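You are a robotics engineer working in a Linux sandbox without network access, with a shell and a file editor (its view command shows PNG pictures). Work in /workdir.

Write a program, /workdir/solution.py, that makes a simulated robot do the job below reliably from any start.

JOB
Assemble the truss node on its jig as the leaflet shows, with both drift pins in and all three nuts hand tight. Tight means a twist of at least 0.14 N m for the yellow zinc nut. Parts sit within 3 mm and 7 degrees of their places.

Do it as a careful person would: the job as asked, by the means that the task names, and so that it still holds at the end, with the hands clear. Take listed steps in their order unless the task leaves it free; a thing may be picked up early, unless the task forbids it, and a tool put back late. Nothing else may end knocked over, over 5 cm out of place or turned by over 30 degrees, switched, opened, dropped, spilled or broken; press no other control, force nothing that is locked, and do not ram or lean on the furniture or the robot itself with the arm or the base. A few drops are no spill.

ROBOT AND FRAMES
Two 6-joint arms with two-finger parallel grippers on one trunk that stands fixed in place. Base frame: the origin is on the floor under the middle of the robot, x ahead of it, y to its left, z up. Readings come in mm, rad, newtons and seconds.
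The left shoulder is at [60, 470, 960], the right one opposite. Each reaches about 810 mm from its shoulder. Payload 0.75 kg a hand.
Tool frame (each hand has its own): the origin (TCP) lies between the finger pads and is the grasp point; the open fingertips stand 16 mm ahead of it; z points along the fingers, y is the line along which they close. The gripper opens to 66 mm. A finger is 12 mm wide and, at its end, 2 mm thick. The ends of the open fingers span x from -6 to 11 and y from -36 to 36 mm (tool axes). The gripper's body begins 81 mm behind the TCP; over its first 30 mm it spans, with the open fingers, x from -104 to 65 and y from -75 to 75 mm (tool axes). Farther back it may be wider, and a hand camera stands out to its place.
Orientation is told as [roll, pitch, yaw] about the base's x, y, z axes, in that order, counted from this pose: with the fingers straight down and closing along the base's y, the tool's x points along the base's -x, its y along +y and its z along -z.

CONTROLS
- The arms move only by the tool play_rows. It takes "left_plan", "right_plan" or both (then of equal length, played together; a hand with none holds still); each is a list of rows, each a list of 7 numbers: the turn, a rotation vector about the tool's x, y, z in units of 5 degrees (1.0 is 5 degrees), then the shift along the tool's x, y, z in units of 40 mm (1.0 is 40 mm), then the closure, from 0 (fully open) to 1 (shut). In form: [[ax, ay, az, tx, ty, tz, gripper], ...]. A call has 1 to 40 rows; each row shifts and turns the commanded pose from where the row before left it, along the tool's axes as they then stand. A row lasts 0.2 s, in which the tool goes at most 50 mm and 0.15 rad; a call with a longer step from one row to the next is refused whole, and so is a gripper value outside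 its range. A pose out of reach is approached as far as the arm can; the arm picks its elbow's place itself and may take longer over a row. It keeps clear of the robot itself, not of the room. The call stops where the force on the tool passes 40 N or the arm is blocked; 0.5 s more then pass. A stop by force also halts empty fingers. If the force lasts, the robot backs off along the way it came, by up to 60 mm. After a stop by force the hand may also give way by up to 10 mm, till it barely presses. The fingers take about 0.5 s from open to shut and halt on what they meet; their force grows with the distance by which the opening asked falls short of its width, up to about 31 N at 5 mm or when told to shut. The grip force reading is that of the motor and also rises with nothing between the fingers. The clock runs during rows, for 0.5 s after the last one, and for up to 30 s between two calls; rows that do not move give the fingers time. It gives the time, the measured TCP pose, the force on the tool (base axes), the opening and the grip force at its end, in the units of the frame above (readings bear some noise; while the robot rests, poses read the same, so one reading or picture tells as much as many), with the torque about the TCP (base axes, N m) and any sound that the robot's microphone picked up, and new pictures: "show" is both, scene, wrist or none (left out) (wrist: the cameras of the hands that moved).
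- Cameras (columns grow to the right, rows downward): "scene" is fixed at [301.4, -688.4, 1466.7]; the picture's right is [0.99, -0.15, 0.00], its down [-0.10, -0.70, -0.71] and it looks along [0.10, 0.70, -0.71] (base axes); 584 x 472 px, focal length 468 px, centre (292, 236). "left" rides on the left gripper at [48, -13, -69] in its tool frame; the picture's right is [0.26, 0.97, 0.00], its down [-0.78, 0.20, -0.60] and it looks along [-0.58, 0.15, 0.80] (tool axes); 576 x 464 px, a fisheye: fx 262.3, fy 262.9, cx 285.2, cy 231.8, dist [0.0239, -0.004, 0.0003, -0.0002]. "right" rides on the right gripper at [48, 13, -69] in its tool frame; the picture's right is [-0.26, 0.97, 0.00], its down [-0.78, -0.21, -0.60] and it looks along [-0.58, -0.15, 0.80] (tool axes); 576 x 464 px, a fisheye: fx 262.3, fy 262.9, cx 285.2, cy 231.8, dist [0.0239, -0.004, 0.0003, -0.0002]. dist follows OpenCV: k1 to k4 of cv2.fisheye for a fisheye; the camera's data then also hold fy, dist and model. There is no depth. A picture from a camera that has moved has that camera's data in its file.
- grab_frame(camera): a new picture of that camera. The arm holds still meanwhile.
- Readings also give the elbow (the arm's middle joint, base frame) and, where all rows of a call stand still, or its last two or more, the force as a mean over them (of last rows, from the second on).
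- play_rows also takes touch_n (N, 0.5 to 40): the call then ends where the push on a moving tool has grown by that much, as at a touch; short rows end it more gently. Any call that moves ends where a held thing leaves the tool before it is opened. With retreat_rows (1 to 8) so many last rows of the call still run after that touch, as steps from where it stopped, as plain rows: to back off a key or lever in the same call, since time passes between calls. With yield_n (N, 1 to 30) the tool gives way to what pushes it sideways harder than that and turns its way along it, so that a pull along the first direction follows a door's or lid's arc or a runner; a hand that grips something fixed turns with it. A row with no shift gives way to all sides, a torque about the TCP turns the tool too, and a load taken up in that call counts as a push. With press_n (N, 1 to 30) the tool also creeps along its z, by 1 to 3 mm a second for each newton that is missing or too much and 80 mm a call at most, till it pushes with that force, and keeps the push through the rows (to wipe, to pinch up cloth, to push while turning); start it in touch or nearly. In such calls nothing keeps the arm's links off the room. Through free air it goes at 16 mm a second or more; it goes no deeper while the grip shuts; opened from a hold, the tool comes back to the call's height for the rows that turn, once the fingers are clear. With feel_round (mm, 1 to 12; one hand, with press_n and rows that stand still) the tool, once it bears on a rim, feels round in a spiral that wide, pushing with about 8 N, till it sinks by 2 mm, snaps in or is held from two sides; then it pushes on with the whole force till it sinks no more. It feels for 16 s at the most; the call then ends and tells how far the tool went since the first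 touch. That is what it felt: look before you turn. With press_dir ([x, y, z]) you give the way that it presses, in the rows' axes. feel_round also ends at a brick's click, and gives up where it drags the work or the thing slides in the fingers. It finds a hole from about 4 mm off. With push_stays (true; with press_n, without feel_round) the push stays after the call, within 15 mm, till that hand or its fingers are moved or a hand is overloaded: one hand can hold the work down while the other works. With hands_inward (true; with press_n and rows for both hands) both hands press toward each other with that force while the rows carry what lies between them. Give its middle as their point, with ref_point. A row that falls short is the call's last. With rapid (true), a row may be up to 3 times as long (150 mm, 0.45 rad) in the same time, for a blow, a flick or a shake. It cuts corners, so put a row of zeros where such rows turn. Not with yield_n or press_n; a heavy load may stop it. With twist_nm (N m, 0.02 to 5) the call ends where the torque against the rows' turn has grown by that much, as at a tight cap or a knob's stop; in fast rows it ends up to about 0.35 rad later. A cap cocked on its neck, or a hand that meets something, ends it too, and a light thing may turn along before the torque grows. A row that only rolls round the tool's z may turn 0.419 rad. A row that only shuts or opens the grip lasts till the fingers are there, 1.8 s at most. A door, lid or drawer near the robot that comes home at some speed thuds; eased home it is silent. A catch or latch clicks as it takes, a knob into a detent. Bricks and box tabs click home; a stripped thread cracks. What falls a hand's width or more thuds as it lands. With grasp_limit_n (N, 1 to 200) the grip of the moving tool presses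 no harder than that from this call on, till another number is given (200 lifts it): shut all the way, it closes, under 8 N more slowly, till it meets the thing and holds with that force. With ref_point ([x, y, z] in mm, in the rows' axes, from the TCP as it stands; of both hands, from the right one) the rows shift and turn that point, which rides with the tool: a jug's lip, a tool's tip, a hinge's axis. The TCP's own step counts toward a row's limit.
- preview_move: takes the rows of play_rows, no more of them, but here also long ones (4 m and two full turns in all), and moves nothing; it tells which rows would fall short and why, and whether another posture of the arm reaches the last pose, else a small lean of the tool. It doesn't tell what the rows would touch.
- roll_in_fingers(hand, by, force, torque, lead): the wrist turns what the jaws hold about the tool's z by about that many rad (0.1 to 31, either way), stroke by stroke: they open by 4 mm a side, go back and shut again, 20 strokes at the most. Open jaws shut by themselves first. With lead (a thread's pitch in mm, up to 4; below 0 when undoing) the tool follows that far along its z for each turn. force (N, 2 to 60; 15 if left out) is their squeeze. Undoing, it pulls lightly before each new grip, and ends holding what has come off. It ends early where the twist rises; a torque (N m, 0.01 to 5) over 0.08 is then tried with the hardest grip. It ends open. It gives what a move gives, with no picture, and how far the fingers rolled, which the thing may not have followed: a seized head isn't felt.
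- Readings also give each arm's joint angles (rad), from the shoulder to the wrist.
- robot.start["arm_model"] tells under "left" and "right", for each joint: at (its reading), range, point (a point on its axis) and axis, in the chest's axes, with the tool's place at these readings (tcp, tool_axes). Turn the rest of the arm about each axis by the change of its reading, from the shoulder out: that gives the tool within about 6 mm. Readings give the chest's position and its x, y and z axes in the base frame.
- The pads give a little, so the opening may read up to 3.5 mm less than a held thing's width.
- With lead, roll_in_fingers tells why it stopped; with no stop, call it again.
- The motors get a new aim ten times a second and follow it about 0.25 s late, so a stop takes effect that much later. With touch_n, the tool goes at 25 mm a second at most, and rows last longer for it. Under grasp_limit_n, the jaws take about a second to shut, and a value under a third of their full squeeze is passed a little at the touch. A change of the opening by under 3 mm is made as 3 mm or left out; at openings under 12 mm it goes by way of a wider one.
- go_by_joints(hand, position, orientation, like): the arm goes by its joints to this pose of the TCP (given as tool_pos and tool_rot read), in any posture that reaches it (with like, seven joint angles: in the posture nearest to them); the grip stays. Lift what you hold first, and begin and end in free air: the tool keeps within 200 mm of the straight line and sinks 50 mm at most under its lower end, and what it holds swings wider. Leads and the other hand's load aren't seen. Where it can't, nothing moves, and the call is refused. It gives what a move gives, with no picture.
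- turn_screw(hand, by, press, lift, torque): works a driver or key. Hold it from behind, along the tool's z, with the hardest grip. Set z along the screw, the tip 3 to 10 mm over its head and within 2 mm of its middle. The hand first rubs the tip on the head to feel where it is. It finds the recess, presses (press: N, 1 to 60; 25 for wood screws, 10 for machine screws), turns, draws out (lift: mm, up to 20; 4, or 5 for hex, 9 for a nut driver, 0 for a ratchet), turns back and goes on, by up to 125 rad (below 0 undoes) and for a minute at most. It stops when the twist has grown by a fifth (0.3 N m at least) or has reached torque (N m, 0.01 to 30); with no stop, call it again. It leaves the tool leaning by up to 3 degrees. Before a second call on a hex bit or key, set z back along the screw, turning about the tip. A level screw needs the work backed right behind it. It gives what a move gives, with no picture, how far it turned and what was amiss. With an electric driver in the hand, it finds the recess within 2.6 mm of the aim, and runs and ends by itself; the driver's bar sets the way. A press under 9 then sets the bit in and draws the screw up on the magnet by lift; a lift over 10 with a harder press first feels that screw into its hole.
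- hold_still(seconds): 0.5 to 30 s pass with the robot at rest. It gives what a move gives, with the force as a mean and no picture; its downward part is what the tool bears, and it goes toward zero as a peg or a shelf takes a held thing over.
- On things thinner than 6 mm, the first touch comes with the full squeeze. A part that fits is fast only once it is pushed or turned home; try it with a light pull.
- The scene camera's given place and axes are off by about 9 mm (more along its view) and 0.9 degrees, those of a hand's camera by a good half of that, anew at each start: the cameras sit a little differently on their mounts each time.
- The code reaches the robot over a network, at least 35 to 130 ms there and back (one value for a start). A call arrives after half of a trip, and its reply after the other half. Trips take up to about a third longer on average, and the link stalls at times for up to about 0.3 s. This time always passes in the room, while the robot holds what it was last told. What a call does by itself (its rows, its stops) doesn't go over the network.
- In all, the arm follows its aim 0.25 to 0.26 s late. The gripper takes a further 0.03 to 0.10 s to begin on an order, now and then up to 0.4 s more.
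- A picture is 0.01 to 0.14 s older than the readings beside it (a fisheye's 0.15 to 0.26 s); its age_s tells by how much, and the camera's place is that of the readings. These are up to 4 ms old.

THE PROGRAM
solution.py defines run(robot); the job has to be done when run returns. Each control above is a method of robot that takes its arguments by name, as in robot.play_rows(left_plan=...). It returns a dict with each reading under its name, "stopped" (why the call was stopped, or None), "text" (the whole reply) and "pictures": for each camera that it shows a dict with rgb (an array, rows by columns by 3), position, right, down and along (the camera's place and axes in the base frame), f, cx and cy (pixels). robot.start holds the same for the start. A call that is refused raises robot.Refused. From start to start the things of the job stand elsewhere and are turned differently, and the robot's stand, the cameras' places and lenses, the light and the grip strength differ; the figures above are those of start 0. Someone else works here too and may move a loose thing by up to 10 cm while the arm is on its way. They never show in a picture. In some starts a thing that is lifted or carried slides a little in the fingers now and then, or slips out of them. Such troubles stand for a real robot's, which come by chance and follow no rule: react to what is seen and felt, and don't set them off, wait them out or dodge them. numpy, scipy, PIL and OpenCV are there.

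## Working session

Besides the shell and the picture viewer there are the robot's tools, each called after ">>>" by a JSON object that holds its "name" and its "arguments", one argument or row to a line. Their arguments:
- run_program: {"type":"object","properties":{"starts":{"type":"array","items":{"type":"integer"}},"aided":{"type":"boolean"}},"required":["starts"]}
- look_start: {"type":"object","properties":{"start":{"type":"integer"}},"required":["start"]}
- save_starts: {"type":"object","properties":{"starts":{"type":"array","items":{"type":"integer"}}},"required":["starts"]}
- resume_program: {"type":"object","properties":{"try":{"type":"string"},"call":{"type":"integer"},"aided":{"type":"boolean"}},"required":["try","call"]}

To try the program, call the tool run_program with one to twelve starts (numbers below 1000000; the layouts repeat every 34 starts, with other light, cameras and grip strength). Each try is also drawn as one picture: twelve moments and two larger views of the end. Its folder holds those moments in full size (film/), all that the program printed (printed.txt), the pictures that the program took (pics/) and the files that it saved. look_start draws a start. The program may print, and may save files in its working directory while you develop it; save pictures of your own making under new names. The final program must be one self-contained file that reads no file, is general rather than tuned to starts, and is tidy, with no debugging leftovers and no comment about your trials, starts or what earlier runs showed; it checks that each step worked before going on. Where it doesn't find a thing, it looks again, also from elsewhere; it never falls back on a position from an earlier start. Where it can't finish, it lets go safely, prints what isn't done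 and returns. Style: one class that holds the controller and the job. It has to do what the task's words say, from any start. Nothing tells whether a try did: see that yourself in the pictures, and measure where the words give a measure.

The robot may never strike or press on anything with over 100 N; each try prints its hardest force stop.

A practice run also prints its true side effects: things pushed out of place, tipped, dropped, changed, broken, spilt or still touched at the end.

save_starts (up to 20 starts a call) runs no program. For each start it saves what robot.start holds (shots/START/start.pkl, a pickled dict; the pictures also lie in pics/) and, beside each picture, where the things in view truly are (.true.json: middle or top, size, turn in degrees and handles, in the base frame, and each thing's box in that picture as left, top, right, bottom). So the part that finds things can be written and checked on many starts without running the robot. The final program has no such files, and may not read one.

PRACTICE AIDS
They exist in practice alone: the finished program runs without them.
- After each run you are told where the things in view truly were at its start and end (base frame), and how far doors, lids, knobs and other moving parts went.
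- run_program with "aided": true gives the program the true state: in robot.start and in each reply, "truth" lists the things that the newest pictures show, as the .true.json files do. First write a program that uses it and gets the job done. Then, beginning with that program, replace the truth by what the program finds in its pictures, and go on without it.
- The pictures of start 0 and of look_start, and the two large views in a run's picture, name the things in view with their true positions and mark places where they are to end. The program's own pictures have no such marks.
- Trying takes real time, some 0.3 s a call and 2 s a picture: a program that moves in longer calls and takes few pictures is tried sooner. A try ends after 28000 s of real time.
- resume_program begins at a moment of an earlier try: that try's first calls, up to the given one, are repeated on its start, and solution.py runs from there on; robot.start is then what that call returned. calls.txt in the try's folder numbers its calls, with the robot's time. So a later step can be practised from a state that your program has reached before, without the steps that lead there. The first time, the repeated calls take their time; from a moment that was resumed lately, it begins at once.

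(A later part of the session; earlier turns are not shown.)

```bash
cd /workdir && sed -n 255,520p job.py
```

```text
        back = adjoint(inverse(guess))
        slope[:, view.arm.camera_slot] = -back
        expected = slope @ self.doubt @ slope.T + back @ spread(0.15, 0.07) @ back.T
        fit = self.match(view, kind, guess, expected, blockers)
        if fit.share < 0.4 or fit.count < least:
            return False
        change, self.doubt = absorb(self.doubt, slope, expected, guess, fit)
        for arm in self.arms:
            arm.offsets = arm.offsets + change[arm.slot]
            arm.camera = arm.camera @ from_twist(change[arm.camera_slot])
        if self.jig:
            nudge = from_twist(to_twist(self.jig.frame @ from_twist(change[-6:]) @ inverse(self.jig.frame)))
            for body in [self.jig] + self.furniture + [part for part in self.parts if not part.arm]:
                body.frame = nudge @ body.frame
        self.place_view(view)
        return True

    def calibrate_on_fingers(self, view):
        hand = Record(shape=fingers(view.width), probe=finger_probe(view.width))
        bare = Record(**{**vars(view), 'fingers': [], 'open': None})
        return self.calibrate(bare, hand, inverse(view.arm.camera), np.zeros((6, len(self.doubt))), [], 90)

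    def calibrate_on_jig(self, view, least):
        """A hand with a pin often sees little of the jig, so the braces on it then serve as well."""
        arm, guess = view.arm, inverse(self.place_view(view).frame) @ self.jig.frame
        pinning = arm.held and arm.held.kind is PIN
        braces = [part for part in self.parts if pinning and part.step and 'brace' in part.step]
        shape = join(JIG.shape, *(moved(part.kind.shape, inverse(self.jig.frame) @ part.frame) for part in braces))
        slope = np.eye(len(self.doubt))[-6:]
        slope[:, arm.slot] = -adjoint(inverse(arm.camera @ guess)) @ tool_jacobian(arm, view.joints + arm.offsets)
        blockers = self.blockers(view, self.jig, *braces)
        return self.calibrate(view, Record(shape=shape, probe=JIG.probe), guess, slope, blockers, least)

    def find_upright(self, kind, views, low, high):
        """The best pose on the table, within these bounds of x, y and yaw, and its evidence."""
        x, y, yaw = self.random.uniform(low, high, (3000, 3)).T
        poses = shift(x, y, TABLE) @ rot_z(yaw)
        start = poses[evidence(views, kind, poses).argmax()]
        return climb(evidence, views, kind, start, spread((15, 20, 0.01), (0.01, 0.01, 4)), self.random)

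    def find_jig(self, views):
        """Finds the cameras' mounts from the fingers, then the jig, and from that the joints' offsets."""
        for view in views:
            self.calibrate_on_fingers(view)
        frame, score = self.find_upright(JIG, [self.place_view(view) for view in views], (250, -250, -0.4),
                                         (500, 250, 0.4))
        if score < 1:
            return False
        self.jig = Record(kind=JIG, frame=frame)
        views = sorted(views, key=lambda view: -evidence([view], JIG, frame[None])[0])
        for arm in self.arms:
            self.balance(arm, [view for view in views if view.arm is arm])
        missed = [view for view in views if not self.calibrate_on_jig(view, 200)]
        missed = [view for view in missed if not self.calibrate_on_jig(view, 60)]
        return all(sum(view.arm is arm for view in views) > sum(view.arm is arm for view in missed)
                   for arm in self.arms)

    def balance(self, arm, views):
        """Sets the camera's colour gains so that the jig's two paints look as they should."""
        logs = []
        for paint in (BLUE, RED):
            points = carry(self.jig.frame, JIG.probe.points[(JIG.probe.paint == paint) & (JIG.probe.weight > 0)])
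            colours = np.vstack([colours_at(view, points, paint) for view in views])
            if len(colours) < 10:
                return
            logs.append(np.median(np.log(colours + 4), 0))
        gains = np.exp(JIG_COLOUR - np.mean(logs, 0)).astype(np.float32)
        arm.gains = arm.gains * gains
        for view in views:
            view.rgb, view.paints = view.rgb * gains, None

    # ------------------------------------------------------------ finding the parts

    def see(self, view, part, noise=0.15):
        """Fits a part to a view whose own place is good to so many mm, and takes the result if it is sound."""
        guess = inverse(view.arm.camera if part.arm else view.frame) @ part.frame
        back = adjoint(inverse(guess))
        expected = part.doubt + back @ spread(noise, noise / 5) @ back.T
        fit = self.match(view, part.kind, guess, expected, self.blockers(view, part.source or part))
        if fit.share > 0.35 and fit.count > 8:
            change, part.doubt = absorb(part.doubt, np.eye(6), expected, guess, fit)
            part.frame = part.frame @ from_twist(change)
        return fit

    def examine(self, kind, frame, views, mm, noise, source=None):
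        """The best fit to the views of a part that lies near this pose: flat or upright, unless it plainly leans."""
        weights = np.array([evidence([view], kind, frame[None])[0] for view in views])
        views = [views[i] for i in np.argsort(-weights)[:3] if weights[i] > 0.25 * weights.max()] or views[:1]
        starts = [(frame @ variant, 1.0) for variant in kind.variants]
        if kind is TUBE:
            clear, doubt = self.without_alike(views, kind, source), spread((3 * mm, 1.5 * mm, 1.5 * mm), (12, 5, 5))
            starts = [climb(overlap, clear, kind, start, doubt, self.random, 9, 64) for start, _ in starts]
            starts = [(start, 1.0) for start, _ in sorted(starts, key=lambda pair: -pair[1])[:3]]
        elif kind is not PIN or lean(frame) < 25 * DEGREE:
            starts += [(levelled(frame) @ variant, 1.5 if lean(frame) < 20 * DEGREE else 1.1) for variant in kind.variants]
        if kind is not TUBE and lean(frame) > 45 * DEGREE:
            starts += [(tipped(frame, turn), 1.0) for turn in (-0.4, 0, 0.4)]
        if kind is WASHER or kind is NUT:
            starts += [(mirrored(levelled(frame) @ variant, place_of(views[0].frame)), 0.8) for variant in kind.variants]
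        trials = []
        for start, bonus in starts:
            tilt = 0.3 if bonus > 1 else 10
            trial = Record(kind=kind, frame=start, doubt=spread(mm, (tilt, tilt, 10)), arm=None, source=source,
                           step=None, fast=False)
            fits = [self.see(view, trial, noise) for view in views]
            trial.count = sum(fit.count for fit in fits)
            trial.share = trial.count / max(sum(fit.seen for fit in fits), 12)
            if kind is TUBE:
                bonus -= 0.7 * paint_share(views, carry(trial.frame, ring(circle(3, 8, (*kind.holes, 0)), 2)), RED)
            trials.append((trial.count * trial.share ** 2 * bonus, trial))
        return max(trials, key=lambda pair: pair[0])[1]

    def without_alike(self, views, kind, *ignored):
        """Copies of the views in which known things of this kind's paint don't count."""
        alike = [hull for hull in self.obstacles(*ignored)
                 if hull.paint == kind.paint or (hull.paint, kind.paint) == (YELLOW, ZINC)]
        return [without(view, alike) for view in views]

    def candidates(self, kind, views):
        """Poses where the views show the paint and outline of this kind, the likeliest first."""
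        obstacles, views, poses, doubts, found = self.obstacles(), self.without_alike(views, kind), [], [], []
        for stance, low, high in kind.stances:
            count, rise = (20 if kind.half.max() < 20 else 100), np.abs(stance[2, :3]) @ kind.half / 2
            spots = np.vstack([painted_spots(view, kind.paint, TABLE + low, TABLE + high + rise, kind.area, count,
                                             self.random) for view in views])
            spots = spots[(np.abs(spots[:, :2] - (500, 0)) < (370, 700)).all(1) & (distance(spots, obstacles) > -3)]
            spots[:, 2] = np.minimum(spots[:, 2], TABLE + high)
            if kind is NUT:
                spots = spots[self.gaps(spots - (0, 0, 2 * rise), self.leaflet) < 8]
            poses += list(shift(*spots.T) @ rot_z(self.random.uniform(0, 2 * np.pi, len(spots))) @ stance)
            doubts += [spread(np.minimum(2 + kind.half / 8, (high - low) / 2), 2 if high - low < 5 else 8)] * len(spots)
        poses = np.reshape(poses, (-1, 4, 4))
        scores = evidence(views, kind, poses)
        while len(found) < 3 * kind.count + 2 and scores.max(initial=0) > 0.15:
            best = scores.argmax()
            found.append(climb(evidence, views, kind, poses[best], doubts[best], self.random, 8, 100))
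            near = distance(carry(inverse(found[-1][0]), place_of(poses)), kind.shape.hulls) < 8
            near |= length(place_of(poses) - place_of(poses[best])) < 12
            scores[near & (np.abs(lean(poses) - lean(poses[best])) < 1)] = 0
        return sorted(found, key=lambda pair: -pair[1])

    def gaps(self, points, *ignored):
        """How far each point is from the table and from all that stands on it."""
        return np.minimum(distance(points, self.obstacles(*ignored)), points[..., 2] - TABLE)

    def is_free(self, kind, frame):
        """Whether a part could be at this pose: not within another thing, and not one that is known already."""
        inside = self.gaps(carry(frame, kind.probe.points[kind.probe.weight > 0])) < -4
        others = [length(place_of(part.frame) - place_of(frame)) for part in self.parts
                  if part.kind is kind and not part.arm]
        return inside.mean() < (0.55 if kind is PIN and lean(frame) < 0.3 else 0.25) and min(others, default=99) > 15

    def likelihood(self, part):
        """How likely a part is to lie as it seems to: best on a seat, and hardly in the air."""
        seats = [carry(body.frame, [seat])[0] for body in self.furniture
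                 for kind, seat in body.kind.seats if kind is part.kind]
        if part.kind is PIN:
            seats += list(place_of(self.jig.frame @ SOCKETS @ shift(z=55)))
        if any(length(seat - place_of(part.frame)) < 12 for seat in seats):
            return 4.0
        afloat = self.gaps(carry(part.frame, part.kind.points), self.leaflet).min()
        usual = lean(part.frame) > 0.5 if part.kind is PIN and len(seats) > 2 else lean(part.frame) < 0.2
        return ramp(afloat, *((13, 4) if part.kind is NUT else (60, 18))) * (1 if usual else 0.4 if part.kind is PIN else 0.7)

    def missing(self, kind):
        return kind.count - sum(part.kind is kind for part in self.parts)

    def find_parts(self, views, kinds):
        """Adds the missing parts of these kinds that the views show."""
        for kind in filter(self.missing, kinds):
            found = []
            for frame, score in self.candidates(kind, views):
                if score > 0.4 and self.is_free(kind, frame):
                    part = self.examine(kind, frame, views, 4, 1.0)
                    part.score = part.count * score * self.likelihood(part)
                    found.append(part)
            for part in sorted(found, key=lambda part: -part.score):
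                if self.missing(kind) and part.share > 0.3 and part.score > 0 and self.is_free(kind, part.frame):
                    self.parts.append(part)
            self.find_stands()

    def find_stands(self):
        """Places each stand so that as many loose parts as possible lie on its seats."""
        for stand in (HOLDER, REST):
            pairs = [(np.array(seat), place_of(part.frame)) for kind, seat in stand.seats
                     for part in self.parts if part.kind is kind and not part.arm]
            known = next((body for body in self.furniture if body.kind is stand), None)
            frames = [known.frame] if known else []
            for (seat_a, at_a), (seat_b, at_b) in combinations(pairs, 2):
                yaw = wrap(np.arctan2(*(at_b - at_a)[1::-1]) - np.arctan2(*(seat_b - seat_a)[1::-1]))
                if abs(yaw) < 70 * DEGREE and length(seat_b - seat_a) > 1:
                    frames.append(shift(*(at_a + at_b)[:2] / 2, TABLE) @ rot_z(yaw) @ shift(*-(seat_a + seat_b)[:2] / 2))
            counts = [sum(length(carry(frame, [seat])[0] - at) < 7 for seat, at in pairs) for frame in frames]
            if max(counts, default=0) >= 2:
                self.furniture = [body for body in self.furniture if body is not known]
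                self.furniture.append(Record(kind=stand, frame=frames[np.argmax(counts)]))

    def look(self, arm):
        view = self.snap(arm)
        self.calibrate_on_jig(view, 15)
        return view

    def look_round(self, arm, aside):
        views = []
        for x, y, z, yaw in self.SURVEY:
            self.travel(arm, shift(*aside) @ self.stand(arm, x, y, z, yaw), WIDEST)
            views.append(self.look(arm) if self.jig else self.snap(arm))
        return views

    def survey(self):
        for arm in self.arms:
            self.set_aim(arm, self.solve(arm, self.stand(arm, *self.PARKING)))
        views = [view for arm in self.arms for view in self.look_round(arm, self.random.uniform(-12, 12, 3))]
        if not self.find_jig(views):
            self.clear_calibration()
            raise RuntimeError("the jig wasn't found")
        views = [self.place_view(view) for view in views]
        frame, score = self.find_upright(LEAFLET, views, (560, -300, -0.5), (850, 300, 0.5))
        if score > 1:
            self.leaflet = Record(kind=LEAFLET, frame=frame)
            self.furniture.append(self.leaflet)
        self.find_parts(views, KINDS)
        for arm in self.arms[::-1]:
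            if any(map(self.missing, KINDS)):
                views += self.look_round(arm, (30, -50 * arm.side, -15))
                self.find_parts([self.place_view(view) for view in views], KINDS)

    def look_near(self, point):
        """Two views of a place from well above it, by the arm that reaches there best."""
        tilts, options = np.arange(0, 60, 10) * DEGREE, []
        for arm in self.arms:
            bearing = np.arctan2(*(point - arm.shoulder)[1::-1])
            tools = (shift(*point) @ rot_z(bearing) @ shift(y=np.array([[-50], [50]])) @ rot_y(-tilts) @ DOWN
                     @ shift(z=-190))
            costs = strain(self.solve(arm, tools)).sum(0) + 4 * tilts ** 2 + 0.5 * arm.parked
            options.append((costs.min(), arm, tools[:, costs.argmin()]))
        cost, arm, tools = min(options, key=lambda option: option[0])
        views = []
        for tool in tools if np.isfinite(cost) else []:
            self.travel(arm, tool, WIDEST)
            views.append(self.look(arm))
        return views

    def forget(self, part):
        """Drops a part from what is known, keeping only where it last was."""
        self.parts = [other for other in self.parts if other is not part]
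        self.lost = part.kind, place_of(self.tool(part.arm) @ part.frame if part.arm else part.frame)
        if part.arm:
            self.set_load(part.arm, 0)
            part.arm.held = None

    def search(self, kind, point=None):
        """Looks for a missing part: first near the point where it was lost, then all round."""
        count, self.lost = self.missing(kind), None
        views = self.look_near(np.r_[point[:2], TABLE + 20]) if point is not None else []
        for arm in [None] + sorted(self.arms, key=lambda arm: arm.parked):
            views += self.look_round(arm, self.random.uniform(-25, 25, 3)) if arm else []
            if views:
                self.find_parts([self.place_view(view) for view in views], [kind])
            if self.missing(kind) < count:
                break

    def inspect(self, view, part):
        """Measures a part that lies somewhere in a close view of it."""
        found = self.examine(part.kind, part.frame, [view], 4, 0.15, part)
        if found.share < 0.45 or found.count < 20:
```

```bash
cd /workdir && sed -n 520,750p job.py
```

```text
        if found.share < 0.45 or found.count < 20:
            self.forget(part)
            raise RuntimeError(f"the {part.kind.name} isn't where it was")
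        part.frame, part.doubt = found.frame, found.doubt

    def confirm(self, arm, part, doubt):
        """Looks whether a part is where it was left, and else where it has got to."""
        view, trial = self.look(arm), Record(**{**vars(part), 'doubt': doubt, 'source': part})
        fit = self.see(view, trial)
        if fit.share > 0.7 or (fit.share > 0.45 and 1.4 * fit.count
                               > self.examine(part.kind, part.frame, [view], 4, 0.15, part).count):
            part.frame = trial.frame
        else:
            self.inspect(view, part)

    # ------------------------------------------------------------ planning

    def reach_costs(self, arm, tools, mass):
        """The cost of the arm's posture, with this mass in the hand, at each pose of the tool and a little above it.

        Poses like those at which this step has gone wrong cost more, so that the next try is a different one.
        """
        out = np.full(tools.shape[:-2], np.inf)
        near = length(place_of(tools) - HAND * tools[..., :3, 2] - arm.shoulder) < 606
        tools = tools[near]
        joints = self.solve(arm, tools)
        room = stand_room(forward(arm, joints))
        costs = strain(joints) + 0.3 * np.minimum(strain(self.solve(arm, shift(z=30) @ tools)), 20)
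        costs += np.where(room > 3, 3 * ramp(room, 25, 3) ** 2, np.inf)
        if mass > 0.1:
            costs += 4 * np.maximum(shoulder_load(arm, joints, mass) - SHOULDER_LIMIT + 0.8, 0) ** 2
        for tool in arm.mishaps:
            costs += (length(tools[:, :2, 3] - tool[:2, 3]) < 25) * ramp(unlikeness(tools, tool), 0.6, 0)
        out[near] = costs
        return out

    def crowding(self, tools, widths, hulls):
        """The cost of what is near the hand as it comes down to each of these grips."""
        def room(points):
            return np.minimum(nearness(points, hulls, 6), points[..., 2] - TABLE).min(-1)

        wide = carry(tools, hand_points(widths + 2 * self.GAP))
        tips = carry(tools, hand_points(widths)[..., hand_points(0)[:, 2] > 10, :])
        touch = np.minimum(room(wide), room(tips))
        side = np.min([room(wide + (0, 0, rise)) for rise in (5, 14, 28)] + [room(tips + (0, 0, 5))], 0)
        costs = 0.5 * ramp(touch, 5, 0) + 3 * ramp(touch, 0, -1.5) + 4 * ramp(side, 4.5, -0.5) ** 2
        return np.where((touch > -1.5) & (side > -0.5), costs, np.inf)

    def holds(self, arm, kind, frames, grips, hulls=None, turn=0.0, near=None):
        """For each of the frames and each grip: the least cost among the part's twins, and that twin's pose.

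        turn: the grip must serve as well with the part turned this far clockwise. near: a tool pose to keep near.
        """
        seats = kind.twins[:, None] @ grips.frames
        rises = np.einsum('fi,tgij->ftgj', frames[:, 2, :3], seats[..., :3, :3])
        frame, twin, grip = able = np.nonzero((rises[..., 2] < -0.3) & (np.abs(rises[..., 1]) < 0.6))
        tools = frames[frame] @ seats[twin, grip]
        costs = self.reach_costs(arm, tools, kind.mass) + 2 * rises[able][:, 1] ** 2
        if turn:
            costs += self.reach_costs(arm, (frames @ rot_z(-turn))[frame] @ seats[twin, grip], kind.mass)
        if near is not None:
            costs += 2 * unlikeness(tools, near)
        if hulls is not None:
            within = np.isfinite(costs)
            costs[within] += self.crowding(tools[within], grips.widths[grip[within]], hulls)
        table = np.full(rises.shape[:3], np.inf)
        table[able] = costs
        return table.min(1), frames[:, None] @ kind.twins[table.argmin(1)]

    def grip_costs(self, kind, frames, hulls):
        """The cost of the best grip by either arm on a part at each of these poses."""
        return np.min([self.holds(arm, kind, frames, kind.grips, hulls)[0] + kind.grips.costs for arm in self.arms], (0, 2))

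    def free_spots(self, kind, hulls):
        """The spots where a part of this kind has room to be put down, and their costs."""
        spots, costs = make_spots(kind)
        points = carry(self.jig.frame @ spots, kind.points)
        free = nearness(points + (0, 0, 14), hulls, 13).min(1) > 12
        free &= nearness(points, hulls[len(JIG.shape.hulls):], 20).min(1) > 19
        return self.jig.frame @ spots[free], costs[free]

    def plan(self, part, step, arms, near=None):
        """The cheapest next move of a part by one of these arms: to its step's place, or to a spot for a new grip.

        Without a step the part is only put aside. A held part that can go nowhere else goes back where it lay.
        """
        kind, hulls, grips = part.kind, self.obstacles(part), part.kind.grips
        if part.arm:
            # Fingertips that reach a little too deep only let the part go from that much higher.
            grips = make_grips([(inverse(part.frame) @ shift(z=-4), part.width, 0)])
        starts = [(np.zeros((1, 1)), part.frame[None, None]) if part.arm
                  else self.holds(arm, kind, part.frame[None], grips, hulls, near=near) for arm in arms]

        def best_move(frames, step, extra):
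            moves = []
            for arm, (costs, sources) in zip(arms, starts):
                onward, targets = self.holds(arm, kind, frames, grips, hulls, step.turn if step else 0)
                total = costs + grips.costs + onward + extra
                target, best = np.unravel_index(total.argmin(), total.shape)
                moves.append(Record(arm=arm, cost=total.min(), step=step, tool=sources[0, best] @ grips.frames[best],
                                    width=grips.widths[best], target=inverse(self.jig.frame) @ targets[target, best]))
            return min(moves, key=lambda move: move.cost)

        def cost_after(spots, hulls=None):
            return np.min([(self.holds(arm, kind, spots, kind.grips, hulls)[0] + costs).min(1)
                           for arm, costs in zip(self.arms, ends)], 0)

        best = best_move(self.jig.frame @ step.frames, step, step.costs) if step else Record(cost=np.inf)
        if best.cost < 3.5:
            return best
        spots, extras = self.free_spots(kind, hulls)
        extras += 2.5 if step else 2 * ramp(np.abs(spots[:, 1, 3]), 220, 60)
        ends = [kind.grips.costs] * 2
        if step:
            ends = [(self.holds(arm, kind, self.jig.frame @ step.frames, kind.grips, hulls, step.turn)[0]
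                     + step.costs).min(0) + kind.grips.costs for arm in self.arms]
        bounds = np.min([(self.holds(arm, kind, spots, grips)[0] + costs + grips.costs).min(1)
                         for arm, (costs, _) in zip(arms, starts)], 0) + cost_after(spots) + extras
        for index in np.argsort(bounds)[:40]:
            if bounds[index] + 0.3 < best.cost:
                move = best_move(spots[[index]], None, cost_after(spots[[index]], hulls)[0] + extras[index])
                best = move if move.cost < best.cost else best
        if part.arm and not np.isfinite(best.cost):
            return Record(arm=part.arm, cost=99, step=None, target=part.home)
        return best

    def plan_drag(self, part):
        """The best way to drag a part, with the shut fingertips on its top, to where it is easier to grip.

        A nut that leans or stands on its edge falls flat when it is dragged along its hole.
        """
        hulls, points, pulls = self.obstacles(part), carry(part.frame, part.kind.points), ring(circle(26, 16), 0)
        swept = points + (0, 0, 2) + pulls[:, None] * np.array([0.3, 0.65, 1])[:, None, None, None]
        able, ends = nearness(swept, hulls, 2).min((0, 2)) > 0, shift(*pulls.T) @ part.frame
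        if part.kind is NUT and lean(part.frame) > 0.3:
            able &= np.abs(unit(pulls) @ unit(part.frame[:3, 2] * (1, 1, 0))) > 0.75
            ends = shift(*place_of(ends)[:, :2].T, points[:, 2].min() + NUT.half[2])
        able &= place_of(inverse(self.jig.frame) @ ends)[:, 0] > -95
        after = np.where(able, self.grip_costs(part.kind, ends, hulls), np.inf)
        tools = shift(*place_of(part.frame)[:2], points[:, 2].max()) @ rot_z(turns(24))[:, None] @ PRESSER.frames
        tools, options = np.concatenate([tools[None], shift(*pulls.T)[:, None, None] @ tools]), []
        for arm in self.arms:
            costs = self.reach_costs(arm, tools, 0)
            within = np.isfinite(costs)
            costs[within] += self.crowding(tools[within], -2 * self.GAP, hulls)
            total = np.maximum(costs[0], costs[1:]) + PRESSER.costs + after[:, None, None]
            pull, *best = np.unravel_index(total.argmin(), total.shape)
            options.append(Record(arm=arm, cost=total.min(), tool=tools[(0, *best)], pull=shift(*pulls[pull])))
        return min(options, key=lambda option: option.cost)

    def plan_strokes(self, nut):
        """The arm and the grip that best turn a nut on its stud, the heading where a stroke begins, and its span."""
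        headings, hulls, options = turns(72), self.obstacles(nut), []
        tools = shift(*place_of(nut.frame)) @ rot_z(headings)[:, None] @ SPANNER.frames
        for arm in self.arms:
            costs = self.reach_costs(arm, tools, 0) + SPANNER.costs + 0.2 * arm.parked
            within = np.isfinite(costs)
            costs[within] += self.crowding(tools[within], SPANNER.widths[0] + 4, hulls)
            for flats in range(1, 6):
                worst = np.max([np.roll(costs, back, 0) for back in range(12 * flats + 3)], 0) + 3 / flats
                first, grip = np.unravel_index(worst.argmin(), worst.shape)
                options.append(Record(cost=worst.min(), arm=arm, grip=SPANNER.frames[grip], first=headings[first],
                                      span=flats * FLAT))
        return min(options, key=lambda option: option.cost)

    @staticmethod
    def feasible(move, part):
        if not np.isfinite(move.cost):
            raise RuntimeError(f'no way was found to handle the {part.kind.name}')
        return move

    # ------------------------------------------------------------ handling

    def hover(self, move, part):
        self.travel(move.arm, shift(z=self.HOVER) @ move.tool, WIDEST)
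        self.inspect(self.look(move.arm), part)

    def close_in(self, arm, tool, opening):
        """Brings the hand down to just above this pose, and gives the place of the fingertips at it."""
        tips = carry(tool, [TIP])[0]
        self.go(arm, shift(z=24) @ tool, 10, opening=opening)
        self.settle(arm, shift(z=12) @ tool, tips, (1, 1, 3))
        return tips

    def free_up(self, part):
        """Drags a part out of a tight place if that makes it much easier to grip; it has then to be found again."""
        cost = self.grip_costs(part.kind, part.frame[None], self.obstacles(part))[0]
        drag = self.plan_drag(part) if cost > 6 else Record(cost=np.inf)
        if drag.cost + 2 >= cost:
            return False
        seen = place_of(part.frame)
        self.hover(drag, part)
        tool = shift(*place_of(part.frame) - seen) @ drag.tool
        self.close_in(drag.arm, tool, 0)
        self.follow(drag.arm, self.solve(drag.arm, shift(z=-5) @ np.array([tool, drag.pull @ tool])), 4, free=False)
        self.lift(drag.arm, self.HOVER)
        part.frame = drag.pull @ part.frame
        self.forget(part)
        return True

    def pick(self, part, step):
        """Looks at a part from just above, grips it and lifts it."""
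        move = self.plan(part, step, self.arms)
        if not np.isfinite(move.cost):
            self.forget(part)
        for _ in range(3):
            arm, seen_from = self.feasible(move, part).arm, move.tool
            self.hover(move, part)
            move = self.feasible(self.plan(part, step, [arm], seen_from), part)
            change = to_twist(inverse(seen_from) @ move.tool)
            if length(change[:3]) < 15 and length(change[3:]) < 0.6:
                break
        else:
            raise RuntimeError(f"the {part.kind.name} wasn't seen clearly")
        tips = self.close_in(arm, move.tool, move.width + 2 * self.GAP)
        self.go(arm, shift(z=-1.0 * (part.kind is WASHER)) @ move.tool, 6, free=False)
        if self.miss(arm, move.tool, tips)[2] > 1.5:
            self.go(arm, shift(z=-1.5) @ move.tool, 4, free=False)
        frame, part.home = inverse(self.tool(arm)) @ part.frame, inverse(self.jig.frame) @ part.frame
        self.set_fingers(arm, 0)
        if not self.grips(arm, move.width, 1.5):
            self.forget(part)
            raise RuntimeError(f'the fingers missed the {part.kind.name}')
        frame[1, 3] = 0
        part.frame, part.doubt, part.width, part.misses = frame, spread(2, 4), move.width, 0
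        part.arm, arm.held = arm, part
        self.set_load(arm, part.kind.mass)
        self.lift(arm, 50 if part.kind is PIN else 35)
        self.see_held(arm)

    @staticmethod
```

```bash
cd /workdir && cat things.py
```

```text
from arm import *


# ---------------------------------------------------------------- the jig; its origin is under the chord's middle

TABLE = 740.0
PLATE_TOP, GUSSET_TOP, CHORD_TOP, STUD_TOP = 12.0, 36.0, 52.0, 58.5
TUBE_LINE, LEFT_LINE, RIGHT_LINE = rot_z(0.0), rot_z(45 * DEGREE), rot_z(-45 * DEGREE)
STUDS = [TUBE_LINE @ shift(75), LEFT_LINE @ shift(95), RIGHT_LINE @ shift(95)]
SOCKETS = [LEFT_LINE @ shift(225), RIGHT_LINE @ shift(195)]
PITCH = 1.75  # of the studs' thread
LEAD, FLAT = PITCH / (2 * np.pi), np.pi / 3  # how far a nut sinks in one rad; the angle from one flat to the next
THREAD = 10.0  # how far over its seat a nut catches the thread


def make_jig():
    plate = oblong(-29.6, 224.6, -195, 195)
    pieces = [
        solid([ring(plate, 0), ring(plate, PLATE_TOP - 0.8), ring(plate - 0.8 * np.sign(plate), PLATE_TOP)], BLUE, 5),
        moved(prism(oblong(PLATE_TOP, CHORD_TOP, -24.9, 24.9, 1.7), -180, 180, RED, step=5),
              pose((0, 0, 0), [[0, 1, 0], [0, 0, 1], [1, 0, 0]])),
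        prism([(24, -115), (59.7, -115), (101.7, -73), (101.7, 73), (59.7, 115), (24, 115)], 27.7, GUSSET_TOP, RED),
        block(188.3, 205.3, -25.5, 25.5, PLATE_TOP, 22, BLUE, creases=True),
        block(188.3, 205.3, 19.1, 25.5, 22, 40, BLUE, creases=True),
        block(188.3, 205.3, -25.5, -19.1, 22, 40, BLUE, creases=True)]
    stud = solid([ring(circle(radius, 16), z) for radius, z in ((5.95, GUSSET_TOP), (5.95, 55.5), (5.1, STUD_TOP))],
                 GREY, step=2.5, creases=True)
    pieces += [moved(stud, frame) for frame in STUDS]
    for x, y, _ in place_of(np.array(SOCKETS)):
        pieces += [block(x - 18.8, x + 18.8, y - 18.8, y + 18.8, PLATE_TOP, GUSSET_TOP, BLUE, creases=True),
                   bore(6.75, PLATE_TOP, GUSSET_TOP, BLUE, (x, y))]
    return join(*pieces)


def jig_probe(shape):
    spots = grid(np.arange(-20, 220, 17), np.arange(-187, 190, 22))
    red = distance(ring(spots, 32), shape.hulls[1:3]) < -4
    blue = distance(ring(spots, 32), shape.hulls[1:3]) > 15
    around = thinned(block(-45, 240, -210, 210, 0, 1, step=10).points, 25)
    return make_probe(np.vstack([ring(spots[red], GUSSET_TOP), ring(spots[blue], PLATE_TOP)]),
                      np.repeat([RED, BLUE], [red.sum(), blue.sum()]), around, BLUE)


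JIG = Record(shape=make_jig())
JIG.probe = jig_probe(JIG.shape)
JIG_COLOUR = np.array([4.62, 4.73, 4.82])  # the mean of the logarithms of its blue and its red in white light

# The leaflet leans back from its front edge, where its origin is.
LEAFLET = Record(
    shape=solid([ring(oblong(0, 195, -212, 212), 0), ring(oblong(132, 140, -212, 212), 268)], GREY, 20),
    probe=make_probe(
        [(z / 2, y, z) for z in (5, 20, 60, 130, 200) for y in np.linspace(-204, 204, 9)], GREY,
        [(-10, y, 0) for y in np.linspace(-200, 200, 12)] + [(z / 2, y, z) for y in (-225, 225) for z in (3, 20, 60)],
        GREY),
    seats=[])


# ---------------------------------------------------------------- the parts; z is along a part's hole or a pin

def grip(at, tilt, depth=TIP[2], offset=TIP[0]):
    """The tool's pose when it closes along y on the point at, which lies this far along the fingers."""
    return shift(*at) @ rot_y(tilt) @ DOWN @ shift(-offset, 0, -depth)


def flat_grips(width, bottom, limit, edge=0.0, cost=0.0, base=np.eye(4)):
    """Grips on a flat part with the fingertips' lower corner at the height bottom: pose, width and cost of each.

    In a tilted grip that corner comes nearer to the part's middle by edge.
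    """
    grips = []
    for tilt in np.arange(-limit, limit + 1, 5) * DEGREE:
        toward = np.clip(tilt / (10 * DEGREE), -1, 1) * edge
        height = bottom + 5 * np.abs(np.sin(tilt)) - toward * np.sin(tilt)
        grips.append((base @ grip((0, 0, height), tilt, offset=TIP[0] - toward), width, cost + (tilt / 0.5) ** 2))
    return grips


def make_grips(grips):
    frames, widths, costs = (np.array(column) for column in zip(*grips))
    return Record(frames=frames, widths=widths, costs=costs)


def make_kind(name, count, paint, shape, holes, mass, twins, variants, stances, grips):
    """A kind of part.

    holes: their places along x. twins: turns that leave the part as it was. variants: turns that its paint alone
    hardly shows. stances: ways it may lie, each with the lowest and highest its middle may be over the table.
    """
    corners = np.vstack([hull.corners for hull in shape.hulls])
    half, random = corners.max(0), np.random.default_rng(0)
    cloud = random.uniform(-half - 7, half + 7, (20000, 3))
    outside = distance(cloud, shape.hulls)
    level = np.abs(cloud[:, 2]) < (2 if holes else np.inf)
    metal = level & (outside < -0.7) & np.all([length(cloud[:, :2] - (x, 0)) > 6.8 for x in holes], axis=0)
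    probe = make_probe(cloud[metal][:60], paint, cloud[level & (outside > 3) & (outside < 7)][:60], paint)
    end = (half[0] - 20, 0, 0) if half[0] > 20 else (0, 0, max(0.6 * half[2], 15))
    return Record(name=name, count=count, paint=paint, shape=shape, mass=mass, twins=twins, variants=variants,
                  holes=holes, stances=stances, grips=make_grips(grips), half=half, ends=np.outer((1, -1), end), probe=probe,
                  area=4 * np.sort(half)[1:].prod(), points=thinned(np.vstack([corners, shape.points]), 5))


def either_way_up(frames):
    return np.concatenate([frames, rot_x(np.pi) @ frames])


def make_tube():
    tab = prism([(-80, -17), (-77, -19.9), (-3, -19.9), (-3, 19.9), (-77, 19.9), (-80, 17)], -3.9, 3.9, RED,
                creases=True)
    pipe = moved(prism(circle(16.85, 40), -20, 80, RED, creases=True), rot_y(np.pi / 2))
    grips = [(shift(12 + 6 * abs(tilt)) @ rot_x(roll) @ rot_z(flip) @ grip((0, 0, 0), tilt, depth, 2.5), 33.7,
              (tilt / 0.6) ** 2 + roll ** 2 + 1.5 * (depth > 6))
             for roll in np.arange(-60, 61, 10) * DEGREE for tilt in np.arange(-40, 41, 10) * DEGREE
             for flip in (0, np.pi) for depth in (6, 11)]
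    variants = (rot_z(turns(2))[:, None] @ rot_x(np.array([0, -35, 35]) * DEGREE)).reshape(-1, 4, 4)
    return make_kind('tube strut', 1, RED, join(tab, pipe, bore(6.75, -3.9, 3.9, RED, (-60, 0))), [-60], 0.42,
                     rot_x(turns(2)), variants, [(rot_x(roll * DEGREE), 15, 50) for roll in (-38, 0, 38)], grips)


def make_brace(name, paint, half, mass):
    holes = [20 - half, half - 20]
    shape = join(prism(oblong(0.2 - half, half - 0.2, -19.8, 19.8, 3), -3.95, 3.95, paint),
                 *(bore(6.85, -3.95, 3.95, paint, (x, 0)) for x in holes))
    return make_kind(name, 1, paint, shape, holes, mass, either_way_up(rot_z(turns(2))), rot_z(turns(1)),
                     [(np.eye(4), 3, 58)], flat_grips(40, -6.0, 45) + flat_grips(40, -3.2, 45, cost=0.3))


def make_pin():
    shape = solid([ring(circle(radius, 16), z) for radius, z in ((3.9, -42.5), (6.3, -27.5), (6.3, 27.5), (3.9, 42.5))],
                  DARK, step=2)
    end_on = 35 * DEGREE  # at this tilt the hand's camera looks along the pin
    grips = [(grip((0, 0, station), tilt, depth, 2.5), 12.6,
              (tilt + 0.4) ** 2 + 2 * ramp(abs(tilt - end_on), 0.7, 0.2) + (depth > 7) * 0.3 + abs(station - 14) / 100)
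             for station in (4, 14, 22) for depth in (7, 13) for tilt in np.arange(-70, 71, 10) * DEGREE]
    return make_kind('drift pin', 2, DARK, shape, [], 0.07, rot_z(turns(24)), rot_z(turns(1)),
                     [(np.eye(4), 52, 55), (rot_y(np.pi / 2), 5, 58)], grips)


def make_washer():
    shape = join(prism(circle(14.05), -1.5, 1.5, GREY, creases=True), bore(6.4, -1.5, 1.5, GREY))
    return make_kind('washer', 3, GREY, shape, [0], 0.01, either_way_up(rot_z(turns(24))), rot_z(turns(1)),
                     [(np.eye(4), 1, 55)], flat_grips(28, -2.8, 30, 2.5) + flat_grips(28, -1.4, 30, 2.5, 0.5))


def make_nut():
    shape = join(prism(circle(10.95, 6), -4.9, 4.9, ZINC, step=2, creases=True), bore(5.9, -4.9, 4.9, ZINC))
    grips = flat_grips(19, -3.0, 35, 1.5) + flat_grips(21.9, -3.0, 55, 1.5, 3.0, rot_z(np.pi / 6))
    grips += flat_grips(19, -3.0, 20, 0, 0.7, shift(3.5)) + flat_grips(19, -3.0, 20, 0, 0.7, shift(-3.5))
    return make_kind('nut', 3, ZINC, shape, [0], 0.015, either_way_up(rot_z(turns(6))), rot_z(turns(18)[:3]),
                     [(np.eye(4), 4, 20), (np.eye(4), 20, 64), (rot_x(np.pi / 2), 8, 25)], grips)


TUBE, PIN, WASHER, NUT = make_tube(), make_pin(), make_washer(), make_nut()
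LONG_BRACE, SHORT_BRACE = make_brace('long brace', GREY, 85, 0.41), make_brace('short brace', YELLOW, 70, 0.33)
KINDS = [LONG_BRACE, SHORT_BRACE, WASHER, TUBE, PIN, NUT]
SPANNER = make_grips(flat_grips(19, -1.8, 35, 1.5))  # grips on a nut that is on its stud
PRESSER = make_grips(flat_grips(0, 0, 60, 5))  # the shut fingertips on a part's top

# The wooden stands hardly show on the wooden table; they are placed by the parts on their seats.
HOLDER = Record(shape=join(block(-110.5, 114.5, -85, 85, 0, 10), block(54, 114.5, -85, 85, 10, 40),
                           block(-3, 3, -80, 80, 10, 18)),
                seats=[(WASHER, (0, y, 19.5)) for y in (-58, 0, 58)] + [(PIN, (85, y, 52.5)) for y in (-40, 40)])
REST = Record(shape=join(block(-125, 125, -100, 100, 0, 8), block(-122, 41, 40, 50, 8, 21),
                         block(-122, 41, -50, -40, 8, 21), block(53, 122, -45, -35, 8, 21)),
              seats=[(LONG_BRACE, (-85, 0, 25)), (SHORT_BRACE, (0, 0, 25))])


def make_steps():
    """The leaflet's steps: each part's place on the jig, the stud or socket it meets, and how far down it slides.

    frames: poses in which it may be brought there, at these costs; a brace that leans a little drops flat.
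    turn: how far it is turned to catch the thread. shows: whether it stands out from what it lies on.
    """
    def step(name, kind, line, along, height, axis, entry):
        frame, rolls = line @ shift(along, 0, height), np.array([0, -4, 4, -8, 8] if 'brace' in name else [0])
        return Record(name=name, kind=kind, frame=frame, axis=axis @ shift(z=55), entry=entry, misses=0, tries=0,
                      frames=frame @ (kind.variants if kind is NUT else rot_x(rolls * DEGREE)),
                      costs=np.abs(rolls)[:, None] * 0.45, turn=40 * DEGREE * (kind is NUT), shows=name != 'left washer')

    steps = [step('tube strut', TUBE, TUBE_LINE, 135, 40, STUDS[0], 22.5),
             step('long brace', LONG_BRACE, LEFT_LINE, 160, 40, STUDS[1], 22.5),
             step('short brace', SHORT_BRACE, RIGHT_LINE, 145, 40, STUDS[2], 22.5)]
    steps += [step(side + ' drift pin', PIN, socket, 0, 54.5, socket, 32)
              for side, socket in zip(('left', 'right'), SOCKETS)]
    for kind, height, entry in ((WASHER, 45.5, 14.5), (NUT, 52, 11.5)):
        steps += [step(f'{side} {kind.name}', kind, stud, 0, height, stud, entry)
                  for side, stud in zip(('middle', 'left', 'right'), STUDS)]
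    return steps


def make_spots(kind):
    """Where a part may be put down, on the chord or on the table before it: poses on the jig and their costs."""
    stances, headings, rows = [rot_y(np.pi / 2 * (kind is PIN))], turns(16), [(0, CHORD_TOP, 0)]
    if kind is TUBE:
        stances, headings = rot_x(np.array([0, -35, 35]) * DEGREE), np.array([-105, -90, -75, 75, 90, 105]) * DEGREE
        rows = [(-78, 0, 0)]
    elif kind is WASHER or kind is NUT:
        headings, rows = turns(12)[:2], rows + [(-68, 0, 0.5)]
    spots = [(shift(x, y, z + kind.half[1 if kind is PIN else 2]) @ rot_z(yaw) @ stance,
              cost + np.sin(yaw) ** 2 * (kind is PIN) + abs(stance[2, 1]))
             for x, z, cost in rows for y in np.arange(-150, 151, 20) for yaw in headings for stance in stances]
    return np.array([frame for frame, _ in spots]), np.array([cost for _, cost in spots])
```

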